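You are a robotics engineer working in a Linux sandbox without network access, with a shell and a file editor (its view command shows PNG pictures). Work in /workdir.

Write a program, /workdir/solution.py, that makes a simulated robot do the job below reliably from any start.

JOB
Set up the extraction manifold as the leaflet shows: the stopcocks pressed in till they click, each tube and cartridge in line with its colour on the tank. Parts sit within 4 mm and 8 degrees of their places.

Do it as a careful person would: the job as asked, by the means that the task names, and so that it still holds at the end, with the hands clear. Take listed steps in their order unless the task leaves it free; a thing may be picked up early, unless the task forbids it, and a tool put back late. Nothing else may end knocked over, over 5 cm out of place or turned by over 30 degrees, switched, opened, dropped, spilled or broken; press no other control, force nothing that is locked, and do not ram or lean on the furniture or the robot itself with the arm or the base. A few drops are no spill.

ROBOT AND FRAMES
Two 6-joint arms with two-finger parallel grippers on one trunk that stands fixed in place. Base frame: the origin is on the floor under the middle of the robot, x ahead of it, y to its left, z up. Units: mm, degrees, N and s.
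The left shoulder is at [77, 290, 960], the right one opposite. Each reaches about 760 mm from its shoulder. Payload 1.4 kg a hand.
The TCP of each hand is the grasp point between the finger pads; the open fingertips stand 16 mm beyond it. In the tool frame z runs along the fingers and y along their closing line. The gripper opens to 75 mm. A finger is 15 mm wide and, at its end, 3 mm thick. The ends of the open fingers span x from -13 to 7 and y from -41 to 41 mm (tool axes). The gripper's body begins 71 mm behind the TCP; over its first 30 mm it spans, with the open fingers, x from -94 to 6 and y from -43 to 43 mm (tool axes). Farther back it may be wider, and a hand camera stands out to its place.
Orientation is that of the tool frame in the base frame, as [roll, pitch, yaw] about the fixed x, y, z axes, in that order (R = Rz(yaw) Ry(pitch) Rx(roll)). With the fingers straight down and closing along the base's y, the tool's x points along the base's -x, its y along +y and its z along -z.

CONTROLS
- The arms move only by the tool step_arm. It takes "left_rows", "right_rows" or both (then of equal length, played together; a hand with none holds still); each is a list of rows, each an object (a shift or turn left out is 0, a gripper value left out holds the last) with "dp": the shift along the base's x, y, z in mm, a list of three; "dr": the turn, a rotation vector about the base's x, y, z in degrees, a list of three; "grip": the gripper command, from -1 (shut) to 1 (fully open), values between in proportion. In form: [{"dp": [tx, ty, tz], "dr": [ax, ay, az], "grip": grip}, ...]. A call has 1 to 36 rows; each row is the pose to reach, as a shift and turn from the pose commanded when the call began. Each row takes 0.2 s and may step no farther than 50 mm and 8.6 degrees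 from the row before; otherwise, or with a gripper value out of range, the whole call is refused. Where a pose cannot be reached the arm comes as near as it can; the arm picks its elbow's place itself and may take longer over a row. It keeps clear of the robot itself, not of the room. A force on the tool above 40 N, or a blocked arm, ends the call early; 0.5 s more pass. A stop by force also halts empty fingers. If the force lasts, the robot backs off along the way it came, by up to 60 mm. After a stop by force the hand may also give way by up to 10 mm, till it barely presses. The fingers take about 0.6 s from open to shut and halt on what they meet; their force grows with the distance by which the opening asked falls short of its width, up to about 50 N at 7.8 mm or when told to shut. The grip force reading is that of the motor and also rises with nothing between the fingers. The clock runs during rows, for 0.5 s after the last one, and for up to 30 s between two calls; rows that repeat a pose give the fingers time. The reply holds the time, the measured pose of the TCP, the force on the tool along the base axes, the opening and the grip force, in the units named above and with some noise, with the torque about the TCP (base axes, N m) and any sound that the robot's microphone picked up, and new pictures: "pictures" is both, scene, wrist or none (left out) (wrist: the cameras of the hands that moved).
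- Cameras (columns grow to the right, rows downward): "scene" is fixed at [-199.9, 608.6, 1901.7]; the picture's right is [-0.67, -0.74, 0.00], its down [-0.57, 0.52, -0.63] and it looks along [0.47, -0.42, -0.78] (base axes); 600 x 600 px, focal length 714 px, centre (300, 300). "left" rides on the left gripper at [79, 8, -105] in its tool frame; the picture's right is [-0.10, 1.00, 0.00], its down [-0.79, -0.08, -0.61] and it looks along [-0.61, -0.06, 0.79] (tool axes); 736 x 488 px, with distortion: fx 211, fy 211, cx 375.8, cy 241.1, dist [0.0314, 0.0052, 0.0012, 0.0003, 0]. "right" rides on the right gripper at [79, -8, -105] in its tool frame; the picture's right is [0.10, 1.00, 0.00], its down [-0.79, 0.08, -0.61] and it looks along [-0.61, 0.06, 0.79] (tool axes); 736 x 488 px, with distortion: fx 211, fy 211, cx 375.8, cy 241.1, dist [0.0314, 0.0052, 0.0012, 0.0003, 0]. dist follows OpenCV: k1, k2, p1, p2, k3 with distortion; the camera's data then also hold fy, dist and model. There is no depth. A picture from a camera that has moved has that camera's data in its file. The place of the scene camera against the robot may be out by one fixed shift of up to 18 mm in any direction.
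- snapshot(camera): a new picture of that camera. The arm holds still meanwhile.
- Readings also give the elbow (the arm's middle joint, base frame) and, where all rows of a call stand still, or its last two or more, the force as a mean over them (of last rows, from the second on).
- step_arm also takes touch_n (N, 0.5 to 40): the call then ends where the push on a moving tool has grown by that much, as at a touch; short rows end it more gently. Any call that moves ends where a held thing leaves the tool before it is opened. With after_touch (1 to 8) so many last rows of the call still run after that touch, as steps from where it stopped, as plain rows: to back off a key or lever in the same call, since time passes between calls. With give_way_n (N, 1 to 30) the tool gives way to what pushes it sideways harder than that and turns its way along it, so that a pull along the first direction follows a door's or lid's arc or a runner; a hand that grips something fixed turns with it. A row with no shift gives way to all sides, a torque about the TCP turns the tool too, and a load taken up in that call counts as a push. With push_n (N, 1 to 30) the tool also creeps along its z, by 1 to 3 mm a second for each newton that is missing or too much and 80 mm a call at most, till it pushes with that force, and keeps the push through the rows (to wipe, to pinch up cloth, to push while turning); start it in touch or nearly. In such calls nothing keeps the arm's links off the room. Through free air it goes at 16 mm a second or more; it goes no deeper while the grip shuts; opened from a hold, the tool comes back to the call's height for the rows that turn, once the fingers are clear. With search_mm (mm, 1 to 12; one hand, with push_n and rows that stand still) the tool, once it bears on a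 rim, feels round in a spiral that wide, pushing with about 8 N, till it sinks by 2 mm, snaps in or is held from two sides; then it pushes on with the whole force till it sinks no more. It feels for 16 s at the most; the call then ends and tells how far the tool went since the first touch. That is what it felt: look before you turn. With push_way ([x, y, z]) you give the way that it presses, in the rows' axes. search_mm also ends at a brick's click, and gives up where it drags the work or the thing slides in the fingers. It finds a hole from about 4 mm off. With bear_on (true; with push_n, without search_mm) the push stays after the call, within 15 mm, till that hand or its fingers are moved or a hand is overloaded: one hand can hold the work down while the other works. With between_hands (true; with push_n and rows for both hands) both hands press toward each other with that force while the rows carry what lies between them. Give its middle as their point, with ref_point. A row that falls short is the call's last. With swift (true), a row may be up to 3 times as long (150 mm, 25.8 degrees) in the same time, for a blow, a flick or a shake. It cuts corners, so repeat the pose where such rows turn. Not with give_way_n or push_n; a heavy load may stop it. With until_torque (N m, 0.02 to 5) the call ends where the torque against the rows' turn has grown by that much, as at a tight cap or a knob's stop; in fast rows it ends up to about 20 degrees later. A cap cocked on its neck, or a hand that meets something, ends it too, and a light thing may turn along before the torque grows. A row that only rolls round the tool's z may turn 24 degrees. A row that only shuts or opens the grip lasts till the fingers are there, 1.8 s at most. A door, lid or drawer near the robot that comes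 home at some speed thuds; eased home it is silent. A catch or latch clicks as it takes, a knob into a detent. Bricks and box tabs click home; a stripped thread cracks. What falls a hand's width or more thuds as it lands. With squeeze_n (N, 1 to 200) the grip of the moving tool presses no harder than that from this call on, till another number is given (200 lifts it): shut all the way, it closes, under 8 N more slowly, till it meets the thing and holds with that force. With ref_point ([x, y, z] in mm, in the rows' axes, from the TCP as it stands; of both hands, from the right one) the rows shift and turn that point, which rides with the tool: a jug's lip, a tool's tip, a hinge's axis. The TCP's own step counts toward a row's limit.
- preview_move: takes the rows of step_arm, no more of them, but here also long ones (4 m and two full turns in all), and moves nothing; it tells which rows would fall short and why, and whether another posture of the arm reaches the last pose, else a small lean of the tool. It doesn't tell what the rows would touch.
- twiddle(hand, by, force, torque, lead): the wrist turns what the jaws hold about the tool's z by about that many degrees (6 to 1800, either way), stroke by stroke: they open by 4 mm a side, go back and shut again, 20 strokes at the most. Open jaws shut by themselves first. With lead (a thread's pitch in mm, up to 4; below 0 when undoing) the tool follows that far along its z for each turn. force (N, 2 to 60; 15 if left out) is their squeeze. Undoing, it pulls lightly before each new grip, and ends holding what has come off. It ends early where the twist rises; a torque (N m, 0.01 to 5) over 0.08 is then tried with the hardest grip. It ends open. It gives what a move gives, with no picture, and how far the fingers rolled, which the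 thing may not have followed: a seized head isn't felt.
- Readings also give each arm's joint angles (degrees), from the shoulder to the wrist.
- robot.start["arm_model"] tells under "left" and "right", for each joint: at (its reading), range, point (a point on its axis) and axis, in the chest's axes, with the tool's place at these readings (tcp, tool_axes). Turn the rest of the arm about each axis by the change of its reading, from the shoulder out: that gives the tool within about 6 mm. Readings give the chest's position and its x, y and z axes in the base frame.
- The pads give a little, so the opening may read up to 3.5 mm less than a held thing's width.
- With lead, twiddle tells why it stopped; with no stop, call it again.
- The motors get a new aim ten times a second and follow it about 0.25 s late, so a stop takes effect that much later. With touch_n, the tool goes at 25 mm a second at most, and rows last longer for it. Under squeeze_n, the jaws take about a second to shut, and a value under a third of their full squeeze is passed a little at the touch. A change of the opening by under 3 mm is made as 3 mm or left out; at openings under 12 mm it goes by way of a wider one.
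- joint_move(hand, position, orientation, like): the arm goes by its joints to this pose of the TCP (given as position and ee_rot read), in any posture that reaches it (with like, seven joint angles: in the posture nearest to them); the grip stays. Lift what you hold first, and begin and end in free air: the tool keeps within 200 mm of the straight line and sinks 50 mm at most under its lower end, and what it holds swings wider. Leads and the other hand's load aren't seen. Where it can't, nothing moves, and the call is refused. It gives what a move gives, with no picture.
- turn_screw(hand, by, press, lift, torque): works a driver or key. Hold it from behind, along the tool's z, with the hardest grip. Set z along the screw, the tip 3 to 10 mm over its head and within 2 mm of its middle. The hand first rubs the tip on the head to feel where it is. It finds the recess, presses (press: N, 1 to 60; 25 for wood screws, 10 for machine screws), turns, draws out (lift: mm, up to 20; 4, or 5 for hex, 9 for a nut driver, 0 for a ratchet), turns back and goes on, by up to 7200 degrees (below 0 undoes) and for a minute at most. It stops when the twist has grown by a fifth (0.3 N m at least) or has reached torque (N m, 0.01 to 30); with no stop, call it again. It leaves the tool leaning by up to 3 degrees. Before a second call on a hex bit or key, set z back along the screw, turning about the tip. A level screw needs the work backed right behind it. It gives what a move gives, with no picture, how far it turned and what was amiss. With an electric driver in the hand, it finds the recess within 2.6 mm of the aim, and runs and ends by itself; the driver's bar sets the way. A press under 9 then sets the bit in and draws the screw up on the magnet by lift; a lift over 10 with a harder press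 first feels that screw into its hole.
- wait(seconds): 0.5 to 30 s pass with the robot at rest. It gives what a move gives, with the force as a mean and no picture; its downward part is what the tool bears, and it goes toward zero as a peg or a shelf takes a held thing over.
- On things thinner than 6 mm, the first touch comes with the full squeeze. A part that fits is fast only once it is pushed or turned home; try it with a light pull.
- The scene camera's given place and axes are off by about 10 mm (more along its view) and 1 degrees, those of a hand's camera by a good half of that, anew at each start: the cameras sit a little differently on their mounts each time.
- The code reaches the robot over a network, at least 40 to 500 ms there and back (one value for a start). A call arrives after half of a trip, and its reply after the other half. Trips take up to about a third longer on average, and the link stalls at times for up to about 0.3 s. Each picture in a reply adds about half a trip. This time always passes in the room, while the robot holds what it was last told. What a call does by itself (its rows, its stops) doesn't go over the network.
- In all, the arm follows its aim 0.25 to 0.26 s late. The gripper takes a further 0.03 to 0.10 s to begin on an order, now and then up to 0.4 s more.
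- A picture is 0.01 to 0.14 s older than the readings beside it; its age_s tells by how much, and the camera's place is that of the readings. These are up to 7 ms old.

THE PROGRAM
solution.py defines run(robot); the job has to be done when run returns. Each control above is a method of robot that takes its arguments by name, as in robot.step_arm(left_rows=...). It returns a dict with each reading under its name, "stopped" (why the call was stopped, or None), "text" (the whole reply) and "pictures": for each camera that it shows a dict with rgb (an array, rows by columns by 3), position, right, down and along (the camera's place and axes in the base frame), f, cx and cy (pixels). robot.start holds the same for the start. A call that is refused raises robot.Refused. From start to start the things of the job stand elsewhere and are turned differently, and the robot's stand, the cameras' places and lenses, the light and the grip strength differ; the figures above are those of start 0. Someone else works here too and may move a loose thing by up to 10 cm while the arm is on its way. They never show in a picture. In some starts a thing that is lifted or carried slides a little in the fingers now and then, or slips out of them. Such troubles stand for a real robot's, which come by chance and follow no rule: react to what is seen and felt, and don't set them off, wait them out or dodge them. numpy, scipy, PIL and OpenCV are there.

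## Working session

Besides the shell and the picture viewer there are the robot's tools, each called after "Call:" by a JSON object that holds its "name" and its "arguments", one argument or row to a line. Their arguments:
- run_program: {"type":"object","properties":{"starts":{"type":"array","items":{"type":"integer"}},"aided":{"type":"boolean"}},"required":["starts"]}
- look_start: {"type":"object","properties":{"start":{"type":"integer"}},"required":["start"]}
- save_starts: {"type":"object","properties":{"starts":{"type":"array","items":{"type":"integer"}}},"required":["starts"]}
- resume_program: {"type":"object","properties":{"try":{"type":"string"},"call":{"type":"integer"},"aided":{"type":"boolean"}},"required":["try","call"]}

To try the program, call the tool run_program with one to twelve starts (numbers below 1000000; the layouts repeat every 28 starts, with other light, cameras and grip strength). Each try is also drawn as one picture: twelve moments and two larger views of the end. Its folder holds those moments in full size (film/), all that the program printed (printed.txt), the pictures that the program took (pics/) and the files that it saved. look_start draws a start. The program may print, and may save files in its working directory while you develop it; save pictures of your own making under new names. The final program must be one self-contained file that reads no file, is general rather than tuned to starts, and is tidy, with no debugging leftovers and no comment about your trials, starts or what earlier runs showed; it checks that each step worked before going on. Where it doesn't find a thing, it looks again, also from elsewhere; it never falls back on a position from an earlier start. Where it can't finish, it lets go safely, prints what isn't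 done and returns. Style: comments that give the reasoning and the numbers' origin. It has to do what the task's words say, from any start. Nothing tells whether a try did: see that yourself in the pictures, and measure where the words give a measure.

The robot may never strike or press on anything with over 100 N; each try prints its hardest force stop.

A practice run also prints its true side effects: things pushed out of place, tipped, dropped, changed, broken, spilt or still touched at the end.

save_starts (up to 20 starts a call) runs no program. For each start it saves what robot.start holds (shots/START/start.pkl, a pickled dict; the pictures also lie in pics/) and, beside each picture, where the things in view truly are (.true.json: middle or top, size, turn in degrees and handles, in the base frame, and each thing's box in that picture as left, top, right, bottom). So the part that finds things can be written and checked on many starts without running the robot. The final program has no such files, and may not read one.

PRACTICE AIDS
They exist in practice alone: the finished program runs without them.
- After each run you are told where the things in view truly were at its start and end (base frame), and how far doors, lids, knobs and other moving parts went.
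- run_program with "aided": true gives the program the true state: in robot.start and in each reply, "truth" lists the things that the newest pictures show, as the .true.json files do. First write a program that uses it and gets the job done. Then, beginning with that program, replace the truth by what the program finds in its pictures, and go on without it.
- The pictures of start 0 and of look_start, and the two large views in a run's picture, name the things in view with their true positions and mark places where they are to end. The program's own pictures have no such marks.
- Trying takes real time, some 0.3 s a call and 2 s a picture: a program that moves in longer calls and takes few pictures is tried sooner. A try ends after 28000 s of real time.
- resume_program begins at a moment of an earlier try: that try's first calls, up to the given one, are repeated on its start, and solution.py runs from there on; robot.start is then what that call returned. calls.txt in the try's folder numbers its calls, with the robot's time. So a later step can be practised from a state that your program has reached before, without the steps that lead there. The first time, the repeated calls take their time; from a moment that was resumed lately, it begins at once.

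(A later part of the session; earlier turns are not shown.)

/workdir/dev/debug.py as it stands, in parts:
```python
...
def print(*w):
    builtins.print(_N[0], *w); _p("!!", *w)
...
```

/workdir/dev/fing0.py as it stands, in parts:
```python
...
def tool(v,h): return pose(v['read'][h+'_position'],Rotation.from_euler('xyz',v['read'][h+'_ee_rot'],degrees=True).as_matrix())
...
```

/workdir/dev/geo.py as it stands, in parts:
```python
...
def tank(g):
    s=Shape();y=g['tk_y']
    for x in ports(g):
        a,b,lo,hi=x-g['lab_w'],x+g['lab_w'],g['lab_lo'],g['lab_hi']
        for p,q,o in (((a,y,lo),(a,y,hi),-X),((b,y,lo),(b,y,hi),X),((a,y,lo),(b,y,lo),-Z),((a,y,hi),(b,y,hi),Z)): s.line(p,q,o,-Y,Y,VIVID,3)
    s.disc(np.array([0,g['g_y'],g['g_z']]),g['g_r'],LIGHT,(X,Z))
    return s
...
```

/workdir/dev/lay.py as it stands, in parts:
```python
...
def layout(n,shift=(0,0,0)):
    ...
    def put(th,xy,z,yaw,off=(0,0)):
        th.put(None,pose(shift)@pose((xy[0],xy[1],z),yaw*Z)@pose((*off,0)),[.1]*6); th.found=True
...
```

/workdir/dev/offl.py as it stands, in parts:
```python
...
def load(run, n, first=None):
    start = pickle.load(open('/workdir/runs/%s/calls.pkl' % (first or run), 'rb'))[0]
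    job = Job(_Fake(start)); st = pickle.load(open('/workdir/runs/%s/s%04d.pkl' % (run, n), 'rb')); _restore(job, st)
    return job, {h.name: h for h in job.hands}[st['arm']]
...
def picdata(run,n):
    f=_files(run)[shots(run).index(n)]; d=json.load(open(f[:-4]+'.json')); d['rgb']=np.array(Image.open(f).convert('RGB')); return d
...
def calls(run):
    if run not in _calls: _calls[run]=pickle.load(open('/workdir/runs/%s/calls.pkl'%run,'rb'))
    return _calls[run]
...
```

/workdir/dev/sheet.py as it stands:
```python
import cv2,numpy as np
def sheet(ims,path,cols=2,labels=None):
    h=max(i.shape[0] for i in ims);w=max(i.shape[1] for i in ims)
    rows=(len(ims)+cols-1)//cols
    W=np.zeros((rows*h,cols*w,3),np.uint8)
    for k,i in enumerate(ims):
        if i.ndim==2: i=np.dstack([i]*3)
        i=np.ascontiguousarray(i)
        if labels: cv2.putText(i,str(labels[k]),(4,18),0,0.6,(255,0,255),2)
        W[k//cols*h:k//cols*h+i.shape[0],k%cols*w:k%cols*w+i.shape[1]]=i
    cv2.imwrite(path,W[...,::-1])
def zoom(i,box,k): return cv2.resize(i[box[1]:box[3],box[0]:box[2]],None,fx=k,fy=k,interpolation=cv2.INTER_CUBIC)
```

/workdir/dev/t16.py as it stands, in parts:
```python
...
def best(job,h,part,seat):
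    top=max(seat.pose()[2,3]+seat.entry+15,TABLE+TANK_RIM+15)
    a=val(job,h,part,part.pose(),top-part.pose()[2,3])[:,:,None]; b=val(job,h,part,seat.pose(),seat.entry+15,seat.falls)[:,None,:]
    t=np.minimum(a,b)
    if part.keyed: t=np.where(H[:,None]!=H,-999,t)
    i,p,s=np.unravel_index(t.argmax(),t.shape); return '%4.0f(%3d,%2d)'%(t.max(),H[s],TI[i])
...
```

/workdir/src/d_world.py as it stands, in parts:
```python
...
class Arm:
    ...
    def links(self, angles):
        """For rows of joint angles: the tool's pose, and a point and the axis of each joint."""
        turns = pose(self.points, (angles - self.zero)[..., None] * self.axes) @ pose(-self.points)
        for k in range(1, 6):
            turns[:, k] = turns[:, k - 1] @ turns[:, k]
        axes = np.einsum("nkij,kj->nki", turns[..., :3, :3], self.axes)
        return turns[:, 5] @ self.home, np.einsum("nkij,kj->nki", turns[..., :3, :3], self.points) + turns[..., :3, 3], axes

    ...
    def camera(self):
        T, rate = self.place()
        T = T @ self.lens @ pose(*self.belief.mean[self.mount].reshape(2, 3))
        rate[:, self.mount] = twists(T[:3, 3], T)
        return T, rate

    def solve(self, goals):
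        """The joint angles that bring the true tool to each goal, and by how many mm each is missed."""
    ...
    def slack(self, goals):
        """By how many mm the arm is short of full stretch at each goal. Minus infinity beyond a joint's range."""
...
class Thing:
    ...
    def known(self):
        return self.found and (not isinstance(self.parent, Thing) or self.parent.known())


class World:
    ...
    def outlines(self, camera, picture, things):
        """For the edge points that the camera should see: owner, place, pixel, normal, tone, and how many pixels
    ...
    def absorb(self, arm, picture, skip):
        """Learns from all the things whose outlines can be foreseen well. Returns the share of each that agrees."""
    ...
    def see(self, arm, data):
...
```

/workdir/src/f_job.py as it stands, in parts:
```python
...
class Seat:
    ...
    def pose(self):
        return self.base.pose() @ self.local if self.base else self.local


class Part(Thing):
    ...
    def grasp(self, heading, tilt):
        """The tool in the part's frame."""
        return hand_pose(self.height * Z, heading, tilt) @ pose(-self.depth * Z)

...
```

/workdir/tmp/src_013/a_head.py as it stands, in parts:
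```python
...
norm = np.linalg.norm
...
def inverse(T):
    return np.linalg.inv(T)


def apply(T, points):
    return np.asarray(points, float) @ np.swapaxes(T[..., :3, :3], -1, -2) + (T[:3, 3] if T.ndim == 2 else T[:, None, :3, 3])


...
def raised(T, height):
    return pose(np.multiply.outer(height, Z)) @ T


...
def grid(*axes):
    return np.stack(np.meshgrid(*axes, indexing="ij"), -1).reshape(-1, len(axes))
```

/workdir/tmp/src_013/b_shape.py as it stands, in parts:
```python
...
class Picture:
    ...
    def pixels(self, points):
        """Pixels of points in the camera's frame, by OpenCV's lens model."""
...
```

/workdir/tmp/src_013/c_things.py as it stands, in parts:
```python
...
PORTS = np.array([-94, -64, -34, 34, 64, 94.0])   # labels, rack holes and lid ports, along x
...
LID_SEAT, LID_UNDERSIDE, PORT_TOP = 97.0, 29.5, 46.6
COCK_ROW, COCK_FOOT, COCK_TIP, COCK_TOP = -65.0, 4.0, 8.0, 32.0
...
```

```bash
cd /workdir && cat dev/lay.py dev/t19.py; python - <<'E'
import pickle,numpy as np
s=pickle.load(open('/workdir/runs/016_start48/calls.pkl','rb'))[0]
m=s['arm_model']['left']
for k in m: print(k,np.round(m[k],1).tolist())
E
```

```text
from offl import *
from offl import _Fake
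def truth(n):
    seen={}
    for cam in ('scene','left','right'):
        for t in json.load(open('/workdir/shots/%d/pics/000_%s.true.json'%(n,cam)))['things']: seen[(t['name'],tuple(t['centre']))]=t
    return list(seen.values())
def layout(n,shift=(0,0,0)):
    start=pickle.load(open('/workdir/shots/%d/start.pkl'%n,'rb')); job=Job(_Fake(start)); T=truth(n)
    by=lambda name:[t for t in T if name in t['name']]
    def put(th,xy,z,yaw,off=(0,0)):
        th.put(None,pose(shift)@pose((xy[0],xy[1],z),yaw*Z)@pose((*off,0)),[.1]*6); th.found=True
    t=by('tank')[0]; put(job.tank,t['centre'],TABLE,t['yaw'],(-11,12.5))
    t=by('rack')[0]; put(job.rack,t['centre'],TABLE+MAT,t['yaw'])
    t=by('lid')[0]; put(job.lid,t['centre'],TABLE+MAT,t['yaw'])
    cols={}
    for name,board,parts in (('tube',job.tube_board,job.tubes),('cartridge',job.cartridge_board,job.cartridges)):
        ts=by(name)
        if len(ts)!=6: print('only',len(ts),name,n)
        c=np.array([t['centre'] for t in ts]); put(board,(c.max(0)+c.min(0))/2,TABLE,ts[0]['yaw'])
        cols[name]=[int(np.argmin([norm(p.pose()[:2,3]-np.array(t['centre'][:2])) for p in parts])) for t in ts]
    return job,cols
if __name__=='__main__':
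    for n in range(28):
        job,cols=layout(n); print(n,*[(t.pose()[:2,3].round().astype(int).tolist(),int(round(heading_of(t.pose()[:3,0])))) for t in (job.tank,job.rack,job.lid,job.tube_board,job.cartridge_board)],cols)
from lay import *
def sim(n,shift=(0,0,0),show=True):
    job,cols=layout(n,shift); out=[]
    for name,parts in (('tube',job.tubes),('cartridge',job.cartridges)):
        for k,i in enumerate(cols[name]): parts[i].votes[0,k//2]=1
    for k in range(6): job.tank.votes[k,k//2]=1
    job.survey=job.inspect=lambda:None
    def set_in(parts,seat):
        parts=job.candidates(parts,seat)
        if not job.flaw(parts[0]): return
        part,h,g,spin=job.plan(parts,seat)
        ob=job.world.obstacles(part,*job.hands); P=np.array([part.pose()@spin@g,raised(seat.pose()@g,part.fall)])
        room=clearance(P,h.skin(part.girth+6),ob,7).min(); top=TABLE+TANK_RIM+15
        s=h.slack(np.array([raised(P[0],45),raised(seat.pose()@g,seat.entry+10),raised(P[0],max(0,top-part.pose()[2,3])),raised(seat.pose()@g,max(0,top-seat.pose()[2,3]))]))
        out.append('%s%s%s%d,%d r%.0f s%.0f%s%s'%(part.name[0],(job.world.things.index(part)-9)%6 if part.small else '',h.name[0].upper(),*ht(g),room,s[:2].min(),'/%.0f'%s[2:].min() if s[2:].min()<min(16,s[:2].min()-5) else '',' f%d'%part.fall if part.fall else ''))
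        part.put(seat.base,seat.local,[.1]*6); part.clicked=True
    job.set_in=set_in
    try: job.assemble()
    except Setback as e: out.append('FAIL')
    print('%2d'%n,' | '.join(out[i] for i in (0,1,2,6,8,9,10,13,14,15,16) if i<len(out)),out[-1] if len(out)<20 else '',flush=True)
if __name__=='__main__':
    for n in map(int,sys.argv[1:]): t=time.time(); sim(n)
    print('%.0fs'%(time.time()-t))
at [26.4, 7.9, 0.0, 90.8, 81.1, 89.7, 26.3]
range [[-148.0, 173.0], [-88.0, 118.0], [0.0, 0.0], [2.0, 175.0], [-88.0, 88.0], [2.0, 178.0], [-118.0, 118.0]]
point [[60.0, 300.0, -40.9], [77.9, 291.1, 0.0], [77.9, 291.1, 0.0], [110.5, 274.8, 261.5], [335.4, 162.9, 283.7], [371.1, 145.2, 209.9], [335.7, 162.6, 174.4]]
axis [[0.0, 0.0, -1.0], [0.4, 0.9, 0.0], [0.0, 0.0, 0.0], [0.4, 0.9, 0.0], [0.4, 0.9, 0.0], [0.9, -0.4, 0.0], [-0.0, 0.0, 1.0]]Traceback (most recent call last):
  File "<stdin>", line 4, in <module>
    return _wrapfunc(a, 'round', decimals=decimals, out=out)
    return _wrapit(obj, method, *args, **kwds)
    result = getattr(arr, method)(*args, **kwds)
numpy._core._exceptions._UFuncOutputCastingError: Cannot cast ufunc 'multiply' output from dtype('float64') to dtype('bool') with casting rule 'same_kind'
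```

```bash
cd /workdir/dev && export OMP_NUM_THREADS=1 OPENBLAS_NUM_THREADS=1 && cat > t20.py <<'E'
from lay import *
for n in range(28):
    job,cols=layout(n); job.lid.put(job.tank,pose(LID_SEAT*Z),[.1]*6); part=job.stopcocks[0]; out=[]
    hs,ts=np.arange(-20,201,10.),np.arange(10,61,2.5); G=grid(ts,hs); grasps=part.grasp(G[:,1],G[:,0])
    for x in PORTS[[0,2,3,5]]:
        T=job.lid.pose()@pose((x,0,PORT_TOP-COCK_TIP)); best=[]
        for h in job.hands:
            P=T@grasps; ok=(h.slack(P)>20)&(h.slack(raised(P,20))>10)
            ang=h.solve(P)[0]; tool,pts,axes=h.links(ang)
            lev=np.linalg.norm(np.cross(axes,tool[:,None,:3,3]-pts)[:,3:,2],axis=1)
            lev[~ok]=999; k=lev.argmin(); best.append((lev[k],h.name[0],G[k,1],G[k,0]))
        out.append('%3.0f%s(%d,%d)'%min(best))
    print(n,job.tank.pose()[:2,3].round(),*out,flush=True)
E
python t20.py
```

```text
0 [544.  51.]  20l(30,15)  50l(30,22)  84l(40,30)  81r(130,30)
1 [541.  40.]  31l(90,17)  53l(50,22)  84l(70,30)  63r(100,25)
2 [562.  78.]  44l(70,20)  61l(50,25)  83l(80,30)  92r(140,32)
3 [549.  60.]  43l(90,20)  59l(100,25)  79l(40,30)  70r(150,27)
4 [516.  19.]   7l(-20,15)  38l(20,20)  64r(100,25)  46r(70,22)
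5 [523.  42.]   1l(60,10)  31l(30,17)  73l(30,27)  65r(110,25)
6 [570.  60.]  61l(100,25)  72l(90,27)  95l(60,32)  90r(100,32)
7 [552.  61.]  29l(100,17)  52l(80,22)  85l(50,30)  90r(90,32)
8 [546.  65.]  21l(90,15)  48l(30,22)  79l(30,30)  84r(100,30)
9 [550.  54.]  64l(100,25)  69l(60,27)  74l(90,27)  54r(150,22)
10 [540.  55.]  21l(90,15)  48l(30,22)  79l(30,30)  73r(130,27)
11 [528.  68.]  26l(40,17)  37l(110,20)  59l(40,25)  54r(130,22)
12 [560.  75.]  40l(50,20)  59l(40,25)  82l(80,30)  91r(100,32)
13 [521.  58.]   1l(60,10)  25l(100,17)  64l(40,25)  65r(110,25)
14 [537.  62.]  51l(70,22)  53l(70,22)  61l(100,25)  48r(170,22)
15 [564.  39.]  60l(100,25)  74l(80,27)  99l(40,35)  78r(90,30)
16 [549.  64.]   7l(130,15)  42l(30,20)  85l(50,30) 104r(110,35)
17 [551.  69.]  42l(100,20)  54l(80,22)  74l(80,27)  73r(140,27)
18 [564.  41.]  60l(50,25)  74l(80,27)  99l(40,35)  81r(140,30)
19 [519.  49.]  17l(120,15)  33l(80,17)  61l(40,25)  44r(130,20)
20 [567.  54.]  85l(100,30)  82l(110,30)  85l(90,30)  63r(160,25)
21 [517.  19.]   2l(50,10)  39l(80,20)  67r(140,27)  51r(80,22)
22 [528.  68.]  14l(130,15)  32l(50,17)  62l(40,25)  64r(110,25)
23 [528.  50.]   1l(60,10)  33l(40,17)  73l(30,27)  73r(120,27)
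24 [517.  62.]  16l(130,15)  29l(40,17)  51l(90,22)  43r(140,20)
25 [528.  72.]   9l(0,15)  30l(90,17)  61l(80,25)  71r(140,27)
26 [543.  51.]  29l(100,17)  51l(40,22)  83l(40,30)  73r(130,27)
27 [558.  65.]  33l(70,17)  59l(90,25)  88l(30,32)  92r(130,32)
```

```bash
cd /workdir && grep -n "\* plan cart\|\* pick cart\|\* lower cart\|!!\|\* watch\|EXTRA" runs/016_start30/log.txt | awk -F: '{print $2 $3 $4}' | awk '$1>=800 && $1<=1130' | cut -c1-260
```

```text
800 * lower cartridge 3.0 [-0.9  0.   6.5 -0.1 -0.1 -0.1] [-3.1 -2.7 -0.9]
820 * lower cartridge 3.0 [ 0.3  2.1  7.2  0.5 -0.3  0.3] [-3.5 -2.7 -0.5]
839 * lower cartridge 3.0 [ 1.7  1.4  7.4  0.5 -0.6  0. ] [-1.4 -0.8 -0.2]
859 * lower cartridge 3.0 [ 1.2  0.7  6.9  0.5 -0.3  0.2] [-3.7 -2.8  0.4]
879 * lower cartridge 3.0 [ 0.2  1.7  6.6  0.5 -0.4  0.1] [-1.7 -1.8  0.3]
897 * lower cartridge 3.0 [-0.8  0.8  5.7  0.2 -0.1  0. ] [-2.6 -1.8 -0.6]
906 * watch left [446.1 -43.2 904.8] (-16, 35)
922     step r 5 [ -1.4   0.6 -12.4] [0.3 0.  0.3]  -> [440.0, -242.8, 839.8] F [-4.5, -1.2, 5.4] w 17.6 60.3 ('EXTRA', {'right hand out of reach, approached as far as the arm can' 'row 1 (row 1 joint 4 at its end (1 is at the shoulder); short by 6.0 mm and 1.
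923 * lower cartridge 3.0 [ 2.3 -0.1 37.9 -0.1 -0.1 -0.1] [ 0.6  0.4 -2.3]
938     step r 5 [  0.1   1.  -12.4] [ 0.3 -0.   0.2]  -> [438.3, -243.3, 838.2] F [-0.2, 0.1, 1.9] w 17.4 60.2 ('EXTRA', {'right hand out of reach, approached as far as the arm can' 'row 1 (row 1 joint 4 at its end (1 is at the shoulder); short by 5.0 mm and 
939 * lower cartridge 3.0 [ 0.8  1.4 34.9 -0.  -0.4  0.3] [ 1.1 -0.3 -2.6]
951     step r 5 [ -0.8   0.5 -12.4] [ 0.2 -0.1  0.3]  -> [439.7, -242.8, 837.3] F [-0.9, -0.6, 1.6] w 17.4 59.8 ('EXTRA', {'right hand out of reach, approached as far as the arm can' 'row 1 (row 1 joint 4 at its end (1 is at the shoulder); short by 5.0 mm and
952 * lower cartridge 3.0 [ 1.4  0.5 35.   0.2 -0.2 -0. ] [ 0.6  0.3 -2.5]
967     step r 5 [ -1.2   0.2 -12.3] [0.2 0.2 0.1]  -> [440.8, -242.0, 841.7] F [-3.2, -1.0, 5.6] w 17.4 60.1 ('EXTRA', {'right hand out of reach, approached as far as the arm can' 'row 1 (row 1 joint 4 at its end (1 is at the shoulder); short by 5.0 mm and 0.
968 * lower cartridge 3.0 [ 2.1  1.7 37.9  0.1 -0.4  0.4] [ 1.   0.1 -2.7]
984     step r 5 [ -1.6   0.7 -12.4] [0.3 0.  0.3]  -> [439.8, -242.9, 838.2] F [1.4, 0.5, -2.9] w 17.4 60.2 ('EXTRA', {'right hand out of reach, approached as far as the arm can' 'row 1 (row 1 joint 4 at its end (1 is at the shoulder); short by 6.0 mm and 1.0
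985 * lower cartridge 3.0 [ 2.8  1.6 36.5 -0.  -0.2 -0.1] [ 0.5  0.2 -2.8]
1002     step r 3 [-0.5 -1.2 -2.6] [ 0.  -0.1  0.1]  -> [441.6, -242.1, 823.6] F [-1.2, -0.2, -1.6] w 17.2 59.5 ('EXTRA', {'right hand out of reach, approached as far as the arm can' 'row 1 (row 1 joint 4 at its end (1 is at the shoulder); short by 5.0 mm and 
1005     step r 3 [-0.5  0.4 -2.6] [ 0.1 -0.2  0.2]  -> [441.8, -244.3, 821.4] F [-1.1, 0.2, 1.8] w 17.2 59.8 ('EXTRA', {'right hand out of reach, approached as far as the arm can' 'row 1 (row 1 joint 4 at its end (1 is at the shoulder); short by 4.0 mm and 1.
1006 * lower cartridge 3.0 [ 0.4  0.8 11.1  0.2  0.6  0. ] [ 0.2  0.3 -2.6]
1031 * lower cartridge 0.8 [-0.2  0.5  0.8 -0.   0.5  0.2] [ 1.3 -0.8  2.6]
1033     step r 7 [-38.1  -2.6  12.1] [0.3 0.1 0.3]  -> [423.7, -239.0, 816.9] F [1.4, -0.8, -2.4] w 26.2 0.2 ('EXTRA', {'right hand out of reach, approached as far as the arm can' 'row 4 (row 4 joint 4 at its end (1 is at the shoulder); short by 6.0 mm and 1.
1033 !! Setback the cartridge does not go in
1033 * plan cartridge 23 right (160, 70) spin -10.0 fall 0 room [8.  5.7] slack [364.6  33.3]
1043 * pick cartridge 17.4 [ 1.2  0.6 -1.5  0.1  0.9 -0. ]
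1044 * watch left [532.  259.8 968.2] (15, 49)
1072 * lower cartridge 3.0 [ 1.1  1.9  7.2  0.7 -0.5  0.4] [-1.2 -0.9  0.6]
1093 * lower cartridge 3.0 [ 0.9  0.7  8.6  0.4 -0.5  0.1] [ 0.1 -0.1 -0.8]
1119 * lower cartridge 3.0 [ 0.6  0.7  7.2  0.5 -0.3  0.2] [-0.7 -0.3  0.3]
```

```bash
cd /workdir && awk '$1>=755 && $1<=845' runs/016_start30/log.txt | cut -c1-185
```

```text
755   look r jump [-0.2  0.3 -0.3] tube B 0.97 lid 1.00 stopc 0.55 cartr* 0.17 held [-0.  0.  0.  0.  0.  0.]
756   look l jump [ 0.1  0.3 -0.2] lid 0.75 stopc 0.55 cartr* 0.55 held [-0.4  0.3 -0.1  0.2  0.3  0. ]
757     step r 3 [ 0.2 -0.5 -4.9] [-0.1 -0.2 -0.3]  -> [563.3, 171.8, 988.7] F [0.8, 0.1, 1.4] w 17.8 59.9 
758   look r jump [ 0.5 -0.2 -0.4] tube B 0.97 lid 1.00 stopc 0.47 cartr* 0.19 held [ 0.1 -0.1  0.1 -0.  -0.  -0. ]
759   look l jump [ 0.  -0.1 -0.1] lid 0.76 stopc 0.59 cartr* 0.68 held [-0.2  0.1  0.2  0.1  0.2  0. ]
760     step r 3 [ 0.1 -0.6 -2.5] [-0.1 -0.  -0.1]  -> [563.3, 170.5, 984.1] F [2.2, 1.0, 0.4] w 17.8 59.9 
761     step r 3 [ 0.1  0.4 -2.5] [-0.1 -0.  -0.1]  -> [563.1, 171.1, 982.4] F [1.5, -0.3, 0.4] w 17.8 60.0 
762     step r 3 [ 0.3 -0.  -2.5] [-0.1 -0.  -0.1]  -> [564.4, 171.3, 982.3] F [-4.0, -3.2, -0.2] w 17.8 60.0 
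763     step r 3 [-0.7 -0.1 -2.5] [-0.   0.1 -0.1]  -> [563.0, 171.4, 977.7] F [-1.5, -1.4, -0.4] w 17.8 59.7 
764     step r 3 [ 0.4 -0.1 -2.5] [ 0.1  0.  -0.1]  -> [563.2, 171.3, 976.3] F [1.0, 0.6, 1.3] w 17.8 60.3 
765     step r 3 [ 0.2  0.  -1.3] [0.1 0.1 0. ]  -> [564.1, 170.7, 975.3] F [-2.4, -2.0, 0.5] w 17.8 60.9 
765 * lower cartridge 3.0 [ 0.6 -0.8  3.  -0.3 -0.1 -0. ] [-2.3 -2.2  0.5]
766   look r jump [ 0.3  0.1 -0.1] tube B 0.97 lid 0.86 stopc 0.40 cartr* 0.70 held [-0.4 -0.3 -0.3  0.4 -0.2  0. ]
767   look l jump [ 0.  0. -0.] lid 0.78 stopc 0.59 cartr* 0.79 held [-0.1  0.1  0.   0.3  0.3  0. ]
768     step r 3 [-0.1  0.2 -2.1] [0.  0.3 0. ]  -> [564.3, 170.6, 974.0] F [0.1, -1.0, 1.2] w 17.8 60.0 
768 * lower cartridge 0.8 [ 0.8 -0.5  1.4 -0.1 -0.8 -0. ] [-0.6 -0.6  1. ]
769     step r 2 [0. 0. 0.] [0. 0. 0.]  -> [564.8, 170.7, 972.9] F [-0.1, 0.1, 1.4] w 25.7 0.1 
770     step r 7 [ 0.1 -0.6 40. ] [ 0. -0. -0.]  -> [564.9, 171.5, 1010.9] F [-2.5, -3.1, -2.1] w 25.7 0.1 
770 * release lid [ 0.8  0.5 -0.8 -0.3 -0.9 -0.2] rack [ 2.4  1.3 -0.6  0.  -0.8 -0.1] real 1616 cpu 179
771   look r jump [ 0.5 -0.4 -0.5] tube B 1.00 cartr 0.67 
772   look l jump [0.1 0.1 0.1] lid 0.77 stopc 0.59 cartr 0.86 
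772 * plan cartridge 23 right (150, 70) spin -50.0 fall 0 room [8.  4.7] slack [364.4  46.6]
773     step r 18 [-126.1 -415.   -21.6] [ -0.2   1.6 -42.4]  -> [438.6, -243.2, 992.3] F [2.5, 1.4, 0.2] w 32.8 0.0 
774     step r 6 [   0.3   -0.4 -138.3] [-0.3  0.   0.3]  -> [437.2, -244.3, 853.4] F [-1.1, 0.1, 1.9] w 32.8 0.0 
775   look r jump [ 0.2  1.1 -0.4] tank 0.87 cartrB 0.44 rack 0.49 lid 0.87 tube 0.00 stopc 0.71 cartr 1.00 
776     step r 3 [ 1.  -0.3 -4.9] [-0.  -0.5 -0. ]  -> [438.9, -244.7, 848.0] F [0.1, 0.7, 2.0] w 32.8 0.0 
777     step r 6 [ -0.9   0.1 -31.6] [-0.2 -0.  -0.1]  -> [436.3, -245.1, 813.7] F [-0.7, 0.3, 1.9] w 32.8 0.0 
778   look r jump [ 0.  -0.1 -0. ] tank 0.83 cartrB 0.52 rack 0.39 lid 0.73 tube 0.04 stopc 0.90 cartr 0.85 
779     step r 3 [1.2 0.7 1.2] [-0.1 -0.1 -0.1]  -> [437.8, -243.9, 815.9] F [-1.0, -0.7, -2.0] w 32.8 0.1 
780     step r 2 [0. 0. 0.] [0. 0. 0.]  -> [438.5, -244.3, 816.1] F [0.1, 0.1, -0.2] w 17.8 60.3 
781   look r jump [-0.2 -1.1 -0.8] tank 0.87 cartrB 0.50 rack 0.42 lid 0.74 tube 0.04 stopc 0.80 cartr 0.89 cartr* 0.59 held [-0.4 -0.3  0.8 -0.2 -0.6  0. ]
781 * pick cartridge 17.8 [ 0.4  0.8 -0.  -0.1  0.8  0.2]
782     step l 3 [-25.5 -24.5   2.1] [ 0.4 -0.6 15. ]  -> [569.6, 246.1, 953.4] F [3.8, -0.8, 0.3] w 19.1 0.1 
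782 * watch left [569.  239.  958.6] (15, 51)
783     step r 8 [ 0.7  0.1 46.1] [ 0. -0.  0.]  -> [440.2, -244.7, 863.8] F [0.6, 0.3, -1.8] w 17.8 60.1 
784   look r jump [ 0.1  1.1 -0.1] tank 0.82 cartrB 0.83 rack 0.60 lid 0.82 tube 0.00 stopc 0.82 cartr 0.90 cartr* 0.59 held [-0.1 -0.3 -0.1 -0.3  0.2  0. ]
785     step r 6 [  0.5  -0.2 134.5] [ 0. -0. -0.]  -> [439.7, -244.0, 997.2] F [-0.1, -0.5, -2.4] w 17.8 59.4 
786     step r 17 [125.7 384.5   2.4] [ 0.3 -0.9 51.3]  -> [567.7, 138.6, 1001.9] F [-4.3, -2.9, -0.6] w 17.8 60.0 
787     step r 1 [-2.4  2.1 -5.8] [-0.1  0.   0.2]  -> [563.3, 140.6, 994.2] F [-1.2, -1.1, 0.3] w 17.8 60.3 
788   JUMP r scene [ 2. -2.  0.  0.  0.  0.]
788   look r jump [ 2.  -1.  -0.4] tube B 1.00 lid 0.77 stopc 0.31 cartr* 0.59 cartr 0.90 held [-0.3 -0.3  0.2 -0.  -0.1 -0. ]
789   JUMP l cartridge [-0.9  0.5  0.   0.   0.   0. ]
789   look l jump [-0.  -0.3 -0.2] tube B 1.00 lid 0.88 stopc 0.64 cartr* 0.74 cartr 0.97 held [-0.8  0.4  0.1  0.3  0.4  0. ]
790     step r 3 [ 0.3 -0.  -5. ] [ 0.  -0.3 -0.1]  -> [562.9, 141.2, 989.0] F [-2.9, -2.3, 0.1] w 17.8 60.1 
791   look r jump [ 0.5 -0.3 -0.2] tube B 1.00 lid 0.82 stopc 0.25 cartr* 0.57 cartr 0.90 held [-0.3 -0.4  0.3 -0.2  0.1  0. ]
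792   look l jump [ 0.  -0.  -0.1] tube B 1.00 lid 0.86 stopc 0.64 cartr* 0.89 cartr 0.91 held [-0.   0.  -0.   0.1  0.2 -0. ]
793     step r 3 [ 0.6 -0.4 -2.6] [-0.1  0.1 -0.1]  -> [564.0, 141.1, 986.2] F [-3.7, -1.5, 0.0] w 17.8 59.8 
794     step r 3 [-0.  -0.4 -2.6] [-0.1  0.1 -0.1]  -> [563.8, 141.0, 984.7] F [1.1, 0.5, 0.7] w 17.8 60.1 
795     step r 3 [ 0.3 -0.4 -2.6] [-0.1  0.1 -0. ]  -> [564.1, 140.6, 982.8] F [1.5, 0.8, 0.8] w 17.8 60.8 
796     step r 3 [ 0.2 -0.2 -2.6] [-0.1  0.1 -0. ]  -> [564.9, 140.0, 981.0] F [-0.5, -0.2, 1.1] w 17.8 59.9 
797     step r 3 [-0.3  0.2 -2.6] [-0.1  0.1 -0. ]  -> [564.7, 140.4, 980.1] F [-3.1, -2.5, 0.3] w 17.8 60.8 
798     step r 3 [-0.1 -0.1 -2.5] [-0.1  0.1 -0.1]  -> [565.0, 140.4, 979.7] F [-0.3, 0.2, 3.9] w 17.8 60.0 
799     step r 3 [-0.3 -0.2 -2.5] [-0.2  0.2 -0.1]  -> [564.4, 141.4, 979.4] F [-2.4, -3.2, 3.3] w 17.8 59.9 
800     step r 3 [0.  0.  4.5] [0. 0. 0.]  -> [564.1, 140.3, 979.3] F [-2.2, -1.6, -1.1] w 17.8 60.4 
800 * lower cartridge 3.0 [-0.9  0.   6.5 -0.1 -0.1 -0.1] [-3.1 -2.7 -0.9]
801   look r jump [ 0.2 -0.1 -0.1] tube B 1.00 lid 0.90 stopc 0.55 cartr* 0.50 cartr 1.00 held [ 0.6 -0.4 -0.2 -0.5 -0.6 -0. ]
802   look l jump [-0.1  0.   0.1] tube B 1.00 lid 0.88 stopc 0.64 cartr* 0.83 cartr 1.00 held [-0.1  0.1  0.   0.   0.1  0. ]
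803     step r 2 [ 0.  -0.2  9.7] [-0. -0. -0.]  -> [564.5, 140.5, 986.2] F [3.2, 1.5, 1.1] w 17.8 60.0 
804   look r jump [ 0.7 -0.4 -0.7] tube B 1.00 lid 0.96 stopc 0.30 cartr* 0.57 cartr 0.89 held [-0.1  0.   0.  -0.   0.  -0. ]
805   look l jump [-0.  -0.  -0.1] tube B 1.00 lid 0.86 stopc 0.64 cartr* 0.83 cartr 0.91 held [ 0.  -0.   0.   0.   0.1  0. ]
806     step r 3 [-0.5  0.1  3.7] [ 0.6 -0.6  0. ]  -> [564.3, 140.1, 986.5] F [3.8, 2.9, 0.3] w 17.8 60.1 
807   look r jump [ 0.  -0.2 -0.8] tube B 1.00 lid 0.96 stopc 0.27 cartr* 0.57 cartr 0.95 held [-0.1 -0.1  0.1 -0.  -0.  -0. ]
808   look l jump [-0.  -0.   0.1] tube B 1.00 lid 0.86 stopc 0.68 cartr* 0.89 cartr 0.94 held [ 0.  -0.  -0.  -0.1 -0.1 -0. ]
809     step r 3 [-0.3  0.4  3.7] [ 0.6 -0.5  0.1]  -> [564.3, 139.5, 989.6] F [3.4, 3.6, 0.7] w 17.8 59.4 
810   look r jump [-0.5  0.3 -0. ] tube B 1.00 lid 0.83 stopc 0.30 cartr* 0.57 cartr 0.85 held [ 0.1  0.2 -0.4 -0.1  0.1 -0. ]
811   look l jump [-0.  -0.   0.1] tube B 1.00 lid 0.85 stopc 0.68 cartr* 0.84 cartr 1.00 held [-0.1  0.  -0.   0.   0.   0. ]
812     step r 3 [ 0.2  0.5 -2.5] [ 0.  -0.1  0. ]  -> [563.5, 140.3, 988.2] F [3.4, 2.8, 1.1] w 17.8 60.2 
813     step r 3 [ 0.7 -0.1 -2.5] [-0. -0.  0.]  -> [563.8, 140.4, 987.9] F [1.7, 0.8, -0.2] w 17.8 59.6 
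814     step r 3 [ 0.5 -0.3 -2.5] [-0.  0. -0.]  -> [564.2, 140.9, 987.6] F [-0.3, 0.8, 1.6] w 17.8 59.9 
815     step r 3 [ 0.2 -0.7 -2.5] [-0.1  0.1 -0. ]  -> [565.7, 139.5, 985.2] F [0.9, -0.7, 0.7] w 17.8 60.5 
816     step r 3 [-0.8  0.3 -2.5] [-0.1  0.1  0. ]  -> [564.8, 139.7, 982.5] F [0.9, 0.1, 1.0] w 17.8 60.1 
817     step r 3 [-0.1  0.2 -2.5] [-0.1  0.  -0. ]  -> [564.7, 140.1, 980.4] F [0.4, 0.0, 1.1] w 17.8 59.8 
818     step r 3 [-0.  -0.1 -2.5] [-0.1  0.  -0. ]  -> [565.0, 140.6, 979.3] F [-1.6, -1.1, 3.8] w 17.8 59.3 
819     step r 3 [-0.2 -0.4 -2.5] [-0.1  0.  -0. ]  -> [565.1, 141.4, 979.6] F [-0.3, -0.3, 4.2] w 17.8 59.4 
820     step r 3 [0.  0.  4.9] [0. 0. 0.]  -> [564.7, 141.5, 980.7] F [-2.3, -2.7, -0.5] w 17.8 60.2 
820 * lower cartridge 3.0 [ 0.3  2.1  7.2  0.5 -0.3  0.3] [-3.5 -2.7 -0.5]
821   JUMP r scene [ 1. -1.  0.  0.  0.  0.]
821   look r jump [ 0.8 -1.   0.2] tube B 1.00 lid 0.96 stopc 0.27 cartr* 0.43 cartr 1.00 held [ 0.6 -0.7  0.2 -0.4 -0.7 -0. ]
822   look l jump [-0.  -0.2 -0. ] tube B 1.00 lid 0.87 stopc 0.68 cartr* 0.89 cartr 1.00 held [-0.2  0.1  0.   0.1  0.2  0. ]
823     step r 2 [ 0.  -0.1  8.2] [-0. -0. -0.]  -> [564.6, 140.5, 983.7] F [-2.7, -2.8, -2.3] w 17.8 60.0 
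824   look r jump [ 0.   0.1 -0.9] tube B 1.00 lid 1.00 stopc 0.27 cartr* 0.54 cartr 0.89 held [ 0.1  0.1  0.2 -0.1  0.1  0. ]
825   look l jump [-0. -0.  0.] tube B 1.00 lid 0.88 stopc 0.68 cartr* 0.89 cartr 1.00 held [ 0.  -0.  -0.   0.   0.1  0. ]
826     step r 3 [-0.1 -0.2  3.9] [ 0.1 -0.3 -0.2]  -> [564.3, 140.3, 987.9] F [3.1, 2.5, 0.5] w 17.8 59.8 
827   look r jump [ 0.6 -0.3 -0.6] tube B 1.00 lid 1.00 stopc 0.30 cartr* 0.57 cartr 1.00 held [-0.1 -0.1  0.1 -0.  -0.  -0. ]
828   look l jump [-0.  0.  0.] tube B 1.00 lid 0.88 stopc 0.68 cartr* 0.83 cartr 1.00 held [ 0.2 -0.1 -0.  -0.  -0.  -0. ]
829     step r 3 [-0.1  1.3  2. ] [ 0.2 -0.2  0.1]  -> [563.5, 141.2, 988.9] F [1.4, 0.7, -0.9] w 17.8 59.7 
830   look r jump [ 0.7 -0.5 -0.2] tube B 1.00 lid 1.00 stopc 0.30 cartr* 0.61 cartr 0.90 held [-0.1 -0.  -0.2 -0.  -0.   0. ]
831   look l jump [0. 0. 0.] tube B 1.00 lid 0.88 stopc 0.68 cartr* 0.84 cartr 1.00 held [ 0.1 -0.  -0.   0.1  0.1  0. ]
832     step r 3 [ 0.2  0.4 -2.6] [ 0. -0.  0.]  -> [563.4, 141.5, 988.5] F [-0.1, -1.2, -0.7] w 17.8 60.1 
833     step r 3 [ 0.3  0.2 -2.6] [ 0.  -0.1  0. ]  -> [563.7, 141.3, 987.8] F [-0.4, 1.2, 0.7] w 17.8 59.6 
834     step r 3 [ 0.2  0.3 -2.6] [ 0.  -0.1  0. ]  -> [563.8, 141.7, 984.6] F [-1.3, -1.6, 0.8] w 17.8 60.2 
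835     step r 3 [ 0.3 -0.  -2.6] [ 0.1 -0.1  0. ]  -> [564.6, 141.1, 982.0] F [1.3, 0.8, 0.5] w 17.8 59.6 
836     step r 3 [-0.2  0.2 -2.6] [-0.   0.1  0. ]  -> [565.0, 141.5, 980.7] F [-0.1, -0.5, 2.3] w 17.8 59.9 
837     step r 3 [-0.5 -0.1 -2.6] [-0.1  0.1  0.1]  -> [565.3, 141.3, 979.7] F [-0.3, -1.1, 4.0] w 17.8 59.9 
838     step r 3 [-0.7 -0.1 -2.6] [-0.1  0.1  0. ]  -> [565.5, 142.0, 979.7] F [-4.2, -3.4, 1.2] w 17.8 60.3 
839     step r 3 [0.  0.  4.2] [0. 0. 0.]  -> [565.7, 142.0, 980.8] F [-0.9, -1.5, -0.9] w 17.8 60.2 
839 * lower cartridge 3.0 [ 1.7  1.4  7.4  0.5 -0.6  0. ] [-1.4 -0.8 -0.2]
840   look r jump [ 0.2  0.  -0.1] tube B 1.00 lid 0.93 stopc 0.32 cartr* 0.54 cartr 1.00 held [ 0.5 -0.4  0.2 -0.3 -0.5 -0. ]
841   look l jump [-0.1 -0.  -0. ] tube B 1.00 lid 0.88 stopc 0.68 cartr* 0.76 cartr 1.00 held [ 0.5 -0.3 -0.1 -0.2 -0.3 -0. ]
842     step r 2 [-0.  -0.1  8.5] [-0. -0. -0.]  -> [564.5, 141.5, 984.5] F [-0.2, 0.6, -1.1] w 17.8 60.1 
843   look r jump [ 0.5 -0.2 -0.7] tube B 1.00 lid 0.96 stopc 0.30 cartr* 0.57 cartr 0.95 held [-0.  -0.1 -0.2 -0.1  0.  -0. ]
844   look l jump [-0.  -0.1  0. ] tube B 1.00 lid 0.88 stopc 0.68 cartr* 0.89 cartr 1.00 held [ 0.2 -0.1 -0.1  0.1  0.1  0. ]
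845     step r 4 [-0.1  0.2  5.1] [ 0.7 -0.6  0. ]  -> [563.4, 141.3, 988.6] F [3.9, 2.4, 1.0] w 17.8 60.0 
```

```bash
cd /workdir && cat dev/vs.py dev/t14.py; grep "\* plan cart\|\* lower cart\|!!" runs/016_start30/log.txt | cut -c1-130 | awk '$1>1033'
```

```text
import sys,cv2,numpy as np
sys.path.insert(0,'/workdir/dev')
from sheet import sheet
# vs.py run box scale n n n
d=sys.argv[1];b=[int(x) for x in sys.argv[2].split(',')];k=float(sys.argv[3]);ns=sys.argv[4:]
ims=[cv2.resize(cv2.imread('/workdir/runs/%s/v%04d.jpg'%(d,int(n)))[2*b[1]:2*b[3],2*b[0]:2*b[2],::-1],None,fx=k/2,fy=k/2,interpolation=cv2.INTER_AREA if k<2 else cv2.INTER_CUBIC) for n in ns]
sheet(ims,'/workdir/tmp/s0.png',max(1,min(len(ims),int(1600//ims[0].shape[1]))),labels=ns)
from offl import *
from offl import _Fake
run=sys.argv[1]; start,cs=calls(run); job=Job(_Fake(start))
for n in map(int,sys.argv[2:]):
    rep=cs[n-1][2]
    for h in job.hands: h.read(rep)
    print(n,job.left.angles,job.right.angles,job.left.reading[:3,3],ht(job.left.reading),job.right.reading[:3,3],ht(job.right.reading))
1072 * lower cartridge 3.0 [ 1.1  1.9  7.2  0.7 -0.5  0.4] [-1.2 -0.9  0.6]
1093 * lower cartridge 3.0 [ 0.9  0.7  8.6  0.4 -0.5  0.1] [ 0.1 -0.1 -0.8]
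1119 * lower cartridge 3.0 [ 0.6  0.7  7.2  0.5 -0.3  0.2] [-0.7 -0.3  0.3]
1135 * lower cartridge 3.0 [ 0.3 -0.   8.5  0.  -0.   0.2] [1.1 0.9 0.2]
1151 * lower cartridge 3.0 [-0.2  0.8  7.1  0.6 -0.2  0. ] [-1.3 -1.1 -0.8]
1168 * lower cartridge 3.0 [ 0.4  1.6  6.5  0.5 -0.7  0.5] [-2.1 -1.7  2. ]
1191 * lower cartridge 3.0 [ 0.9  2.2 35.3 -0.1  0.   0.3] [ 0.6 -0.3 -2.4]
1203 * lower cartridge 3.0 [ 1.6  1.6 41.7  0.2 -0.3  0.2] [ 0.8  0.5 -2.2]
1218 * lower cartridge 3.0 [ 2.8  1.1 41.7  0.1 -0.2  0.3] [ 0.7 -0.2 -2.5]
1238 * lower cartridge 3.0 [ 0.2  2.  50.   0.3  0.3  0.3] [ 0.5 -0.2 -2.7]
1257 * lower cartridge 3.0 [ 0.7 -0.5 46.   0.2  0.1  0.5] [ 1.1  0.8 -2.2]
1270 * lower cartridge 3.0 [ 1.2  0.2 44.8  0.2  0.3  0.2] [ 1.   0.3 -2.3]
1287 * lower cartridge 0.8 [-0.1  1.3 41.9  0.1  0.6  0.5] [ 0.8 -0.  -2.5]
1289 !! Setback: the cartridge does not go in
1289 * plan cartridge 23 right (160, 70) spin 0.0 fall 0 room [8.  5.2] slack [362.4  37.3]
1318 * lower cartridge 3.0 [ 1.2 -0.7  5.8  0.3 -0.2  0. ] [-5.8 -4.  -0.6]
1336 * lower cartridge 3.0 [-1.7 -1.   8.4  0.2  0.1 -0. ] [-3.9 -2.5 -1.1]
1355 * lower cartridge 3.0 [-0.1 -0.7  5.7 -0.1  0.3  0. ] [-5.6 -3.3 -0.5]
1383 * lower cartridge 3.0 [ 0.5  1.2  7.   0.6 -0.1 -0.2] [-5.1 -3.8  0. ]
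1410 * lower cartridge 3.0 [ 0.7  0.2  6.5  0.4 -0.2 -0.3] [-2.5 -2.  -0.3]
1425 * lower cartridge 3.0 [ 0.5  1.3  7.5  0.6 -0.5  0.3] [-4.3 -3.1 -0.2]
1449 * lower cartridge 3.0 [-0.3 -0.7  2.7  0.1  0.1  0. ] [-0.5  0.3  1.7]
1452 * lower cartridge 0.8 [0.2 1.9 0.8 0.3 0.  0.1] [-0.9 -0.1  2.8]
1452 * lower cartridge 0.8 [ 0.   0.   0.8 -0.  -0.   0. ] [-0.9 -0.1  2.8]
1454 !! Setback: the cartridge does not go in
1454 * plan cartridge 23 right (160, 70) spin 0.0 fall 0 room [7.9 5.6] slack [363.7  41.1]
1478 * lower cartridge 3.0 [ 0.5  0.   8.7  0.1 -0.1 -0. ] [-3.1 -1.8 -0.4]
1494 * lower cartridge 3.0 [ 1.1  1.5  3.   0.8 -0.4  0.1] [ 0.1  0.4 -0.3]
1497 * lower cartridge 0.8 [-0.2 -0.6  0.2 -0.9  0.4  0.3] [3.8 2.9 1.1]
1501 * plan cartridge 24 right (150, 65) spin -50.0 fall 0 room [8.  6.3] slack [361.6  50.5]
1537 * lower cartridge 3.0 [-0.7  1.9  6.   0.4 -0.1  0.2] [-3.1 -2.5 -0.5]
1554 * lower cartridge 3.0 [ 0.1  0.2  5.2  0.5 -0.1  0.1] [1.2 0.6 0.1]
1559 * lower cartridge 0.8 [-0.8 -0.2 -0.6 -0.4  0.6  0.1] [-0.2 -0.4  1.2]
1563 * plan cartridge 21 right (130, 50) spin -30.0 fall 0 room [8. 8.] slack [276.6  40. ]
1590 * lower cartridge 3.0 [ 0.2 -0.6  3.6 -0.1 -0.3 -0.1] [1.7 1.6 0.6]
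1595 * lower cartridge 0.8 [-0.1 -0.2  0.5 -0.1 -0.2  0. ] [1.5 0.5 0.9]
1599 * plan cartridge 25 right (150, 50) spin -60.0 fall 0 room [8.  5.4] slack [315.7  38.4]
1634 * lower cartridge 3.0 [ 0.1 -0.2  1.3  0.3  0.1  0. ] [3.2 1.8 0.6]
1636 * lower cartridge 0.8 [-0.3 -0.1  1.4  0.4  0.2  0. ] [2.5 1.5 0.4]
1640 * plan cartridge 22 right (150, 50) spin -40.0 fall 0 room [8.  6.7] slack [296.1  49.4]
1670 * lower cartridge 3.0 [ 0.9 -0.7  1.8 -0.1 -0.2 -0.2] [3.4 1.2 0.6]
1672 * lower cartridge 0.8 [-0.3 -0.2  0.7 -0.4  0.1  0.1] [3.1 1.6 0.3]
```

```bash
cd /workdir/dev && python vs.py 016_start30 0,0,736,488 1 801 802 && cp ../tmp/s0.png ../tmp/s1.png; python t14.py 016_start30 801 922 1002
```

```text
801 [ 11.   23.5  92.6  18.2 109.1  14.9] [37.  47.2 65.9 -3.4 70.6 -9.6] [569.1 246.2 953.8] (15, 49) [564.2 140.3 979.4] (57, 72)
922 [ 43.5  37.2  75.6  37.4 104.   21.6] [ 10.8  29.7 161.8 -88.3  94.4  -3. ] [448.6 -35.  903.3] (-17, 33) [ 440.  -242.8  839.8] (6, 77)
1002 [ 43.5  37.2  75.6  37.4 104.1  21.7] [ 10.6  32.8 160.3 -87.7  94.   -1.9] [448.7 -34.8 903.2] (-17, 33) [ 441.6 -242.1  823.6] (6, 75)
```

View /workdir/tmp/s1.png

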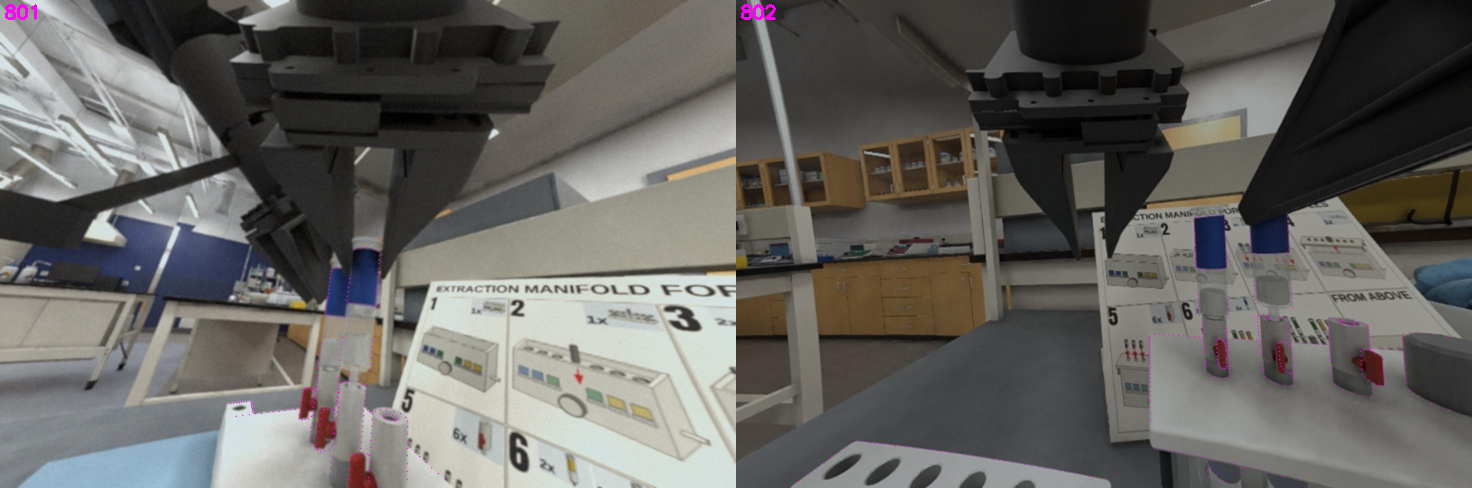

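```bash
cd /workdir/dev && cat > z.py <<'E'
# z.py run scale half-size n... : zoom on held part's tip, raw above, overlay below (state after the look = next state)
from offl import *
from sheet import sheet
run=sys.argv[1]; k=float(sys.argv[2]); hw,hh=map(int,sys.argv[3].split(',')); ims=[]; raw=[]
for n in map(int,sys.argv[4:]):
    job,arm=load(run,n); pic=job.world.see(arm,picdata(run,n)); job.world.absorb(arm,pic,[arm.other.fingers])
    part=arm.held or arm.other.held; c=pic.pixels(apply(inverse(arm.camera()[0]),apply(part.pose(),[(0,0,8)])))[0].round().astype(int)
    x0,y0=max(c[0]-hw,0),max(c[1]-hh,0); crop=(pic.rgb[y0:y0+2*hh,x0:x0+2*hw]).astype(np.float32); crop=(crop*230/np.percentile(crop,99)).clip(0,255).astype(np.uint8)
    im=cv2.resize(crop,None,fx=k,fy=k,interpolation=cv2.INTER_CUBIC); raw.append(im[::-1,::-1].copy())
    for p in job.world.outlines(arm.camera()[0],pic,[t for t in job.world.things if t.known()])[2]:
        cv2.circle(im,tuple(int(round(a)) for a in (p-(x0,y0)+.5)*k-.5),1,(255,0,255),-1)
    ims.append(im[::-1,::-1].copy())
out=[v for pair in zip(raw,ims) for v in pair]
sheet(out,'/workdir/tmp/s0.png',min(len(out),max(1,1600//out[0].shape[1])),labels=[n for n in sys.argv[4:] for _ in (0,1)])
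E
export OMP_NUM_THREADS=1 OPENBLAS_NUM_THREADS=1; python z.py 016_start30 5 40,70 801 802
```

```text
(no output)
```

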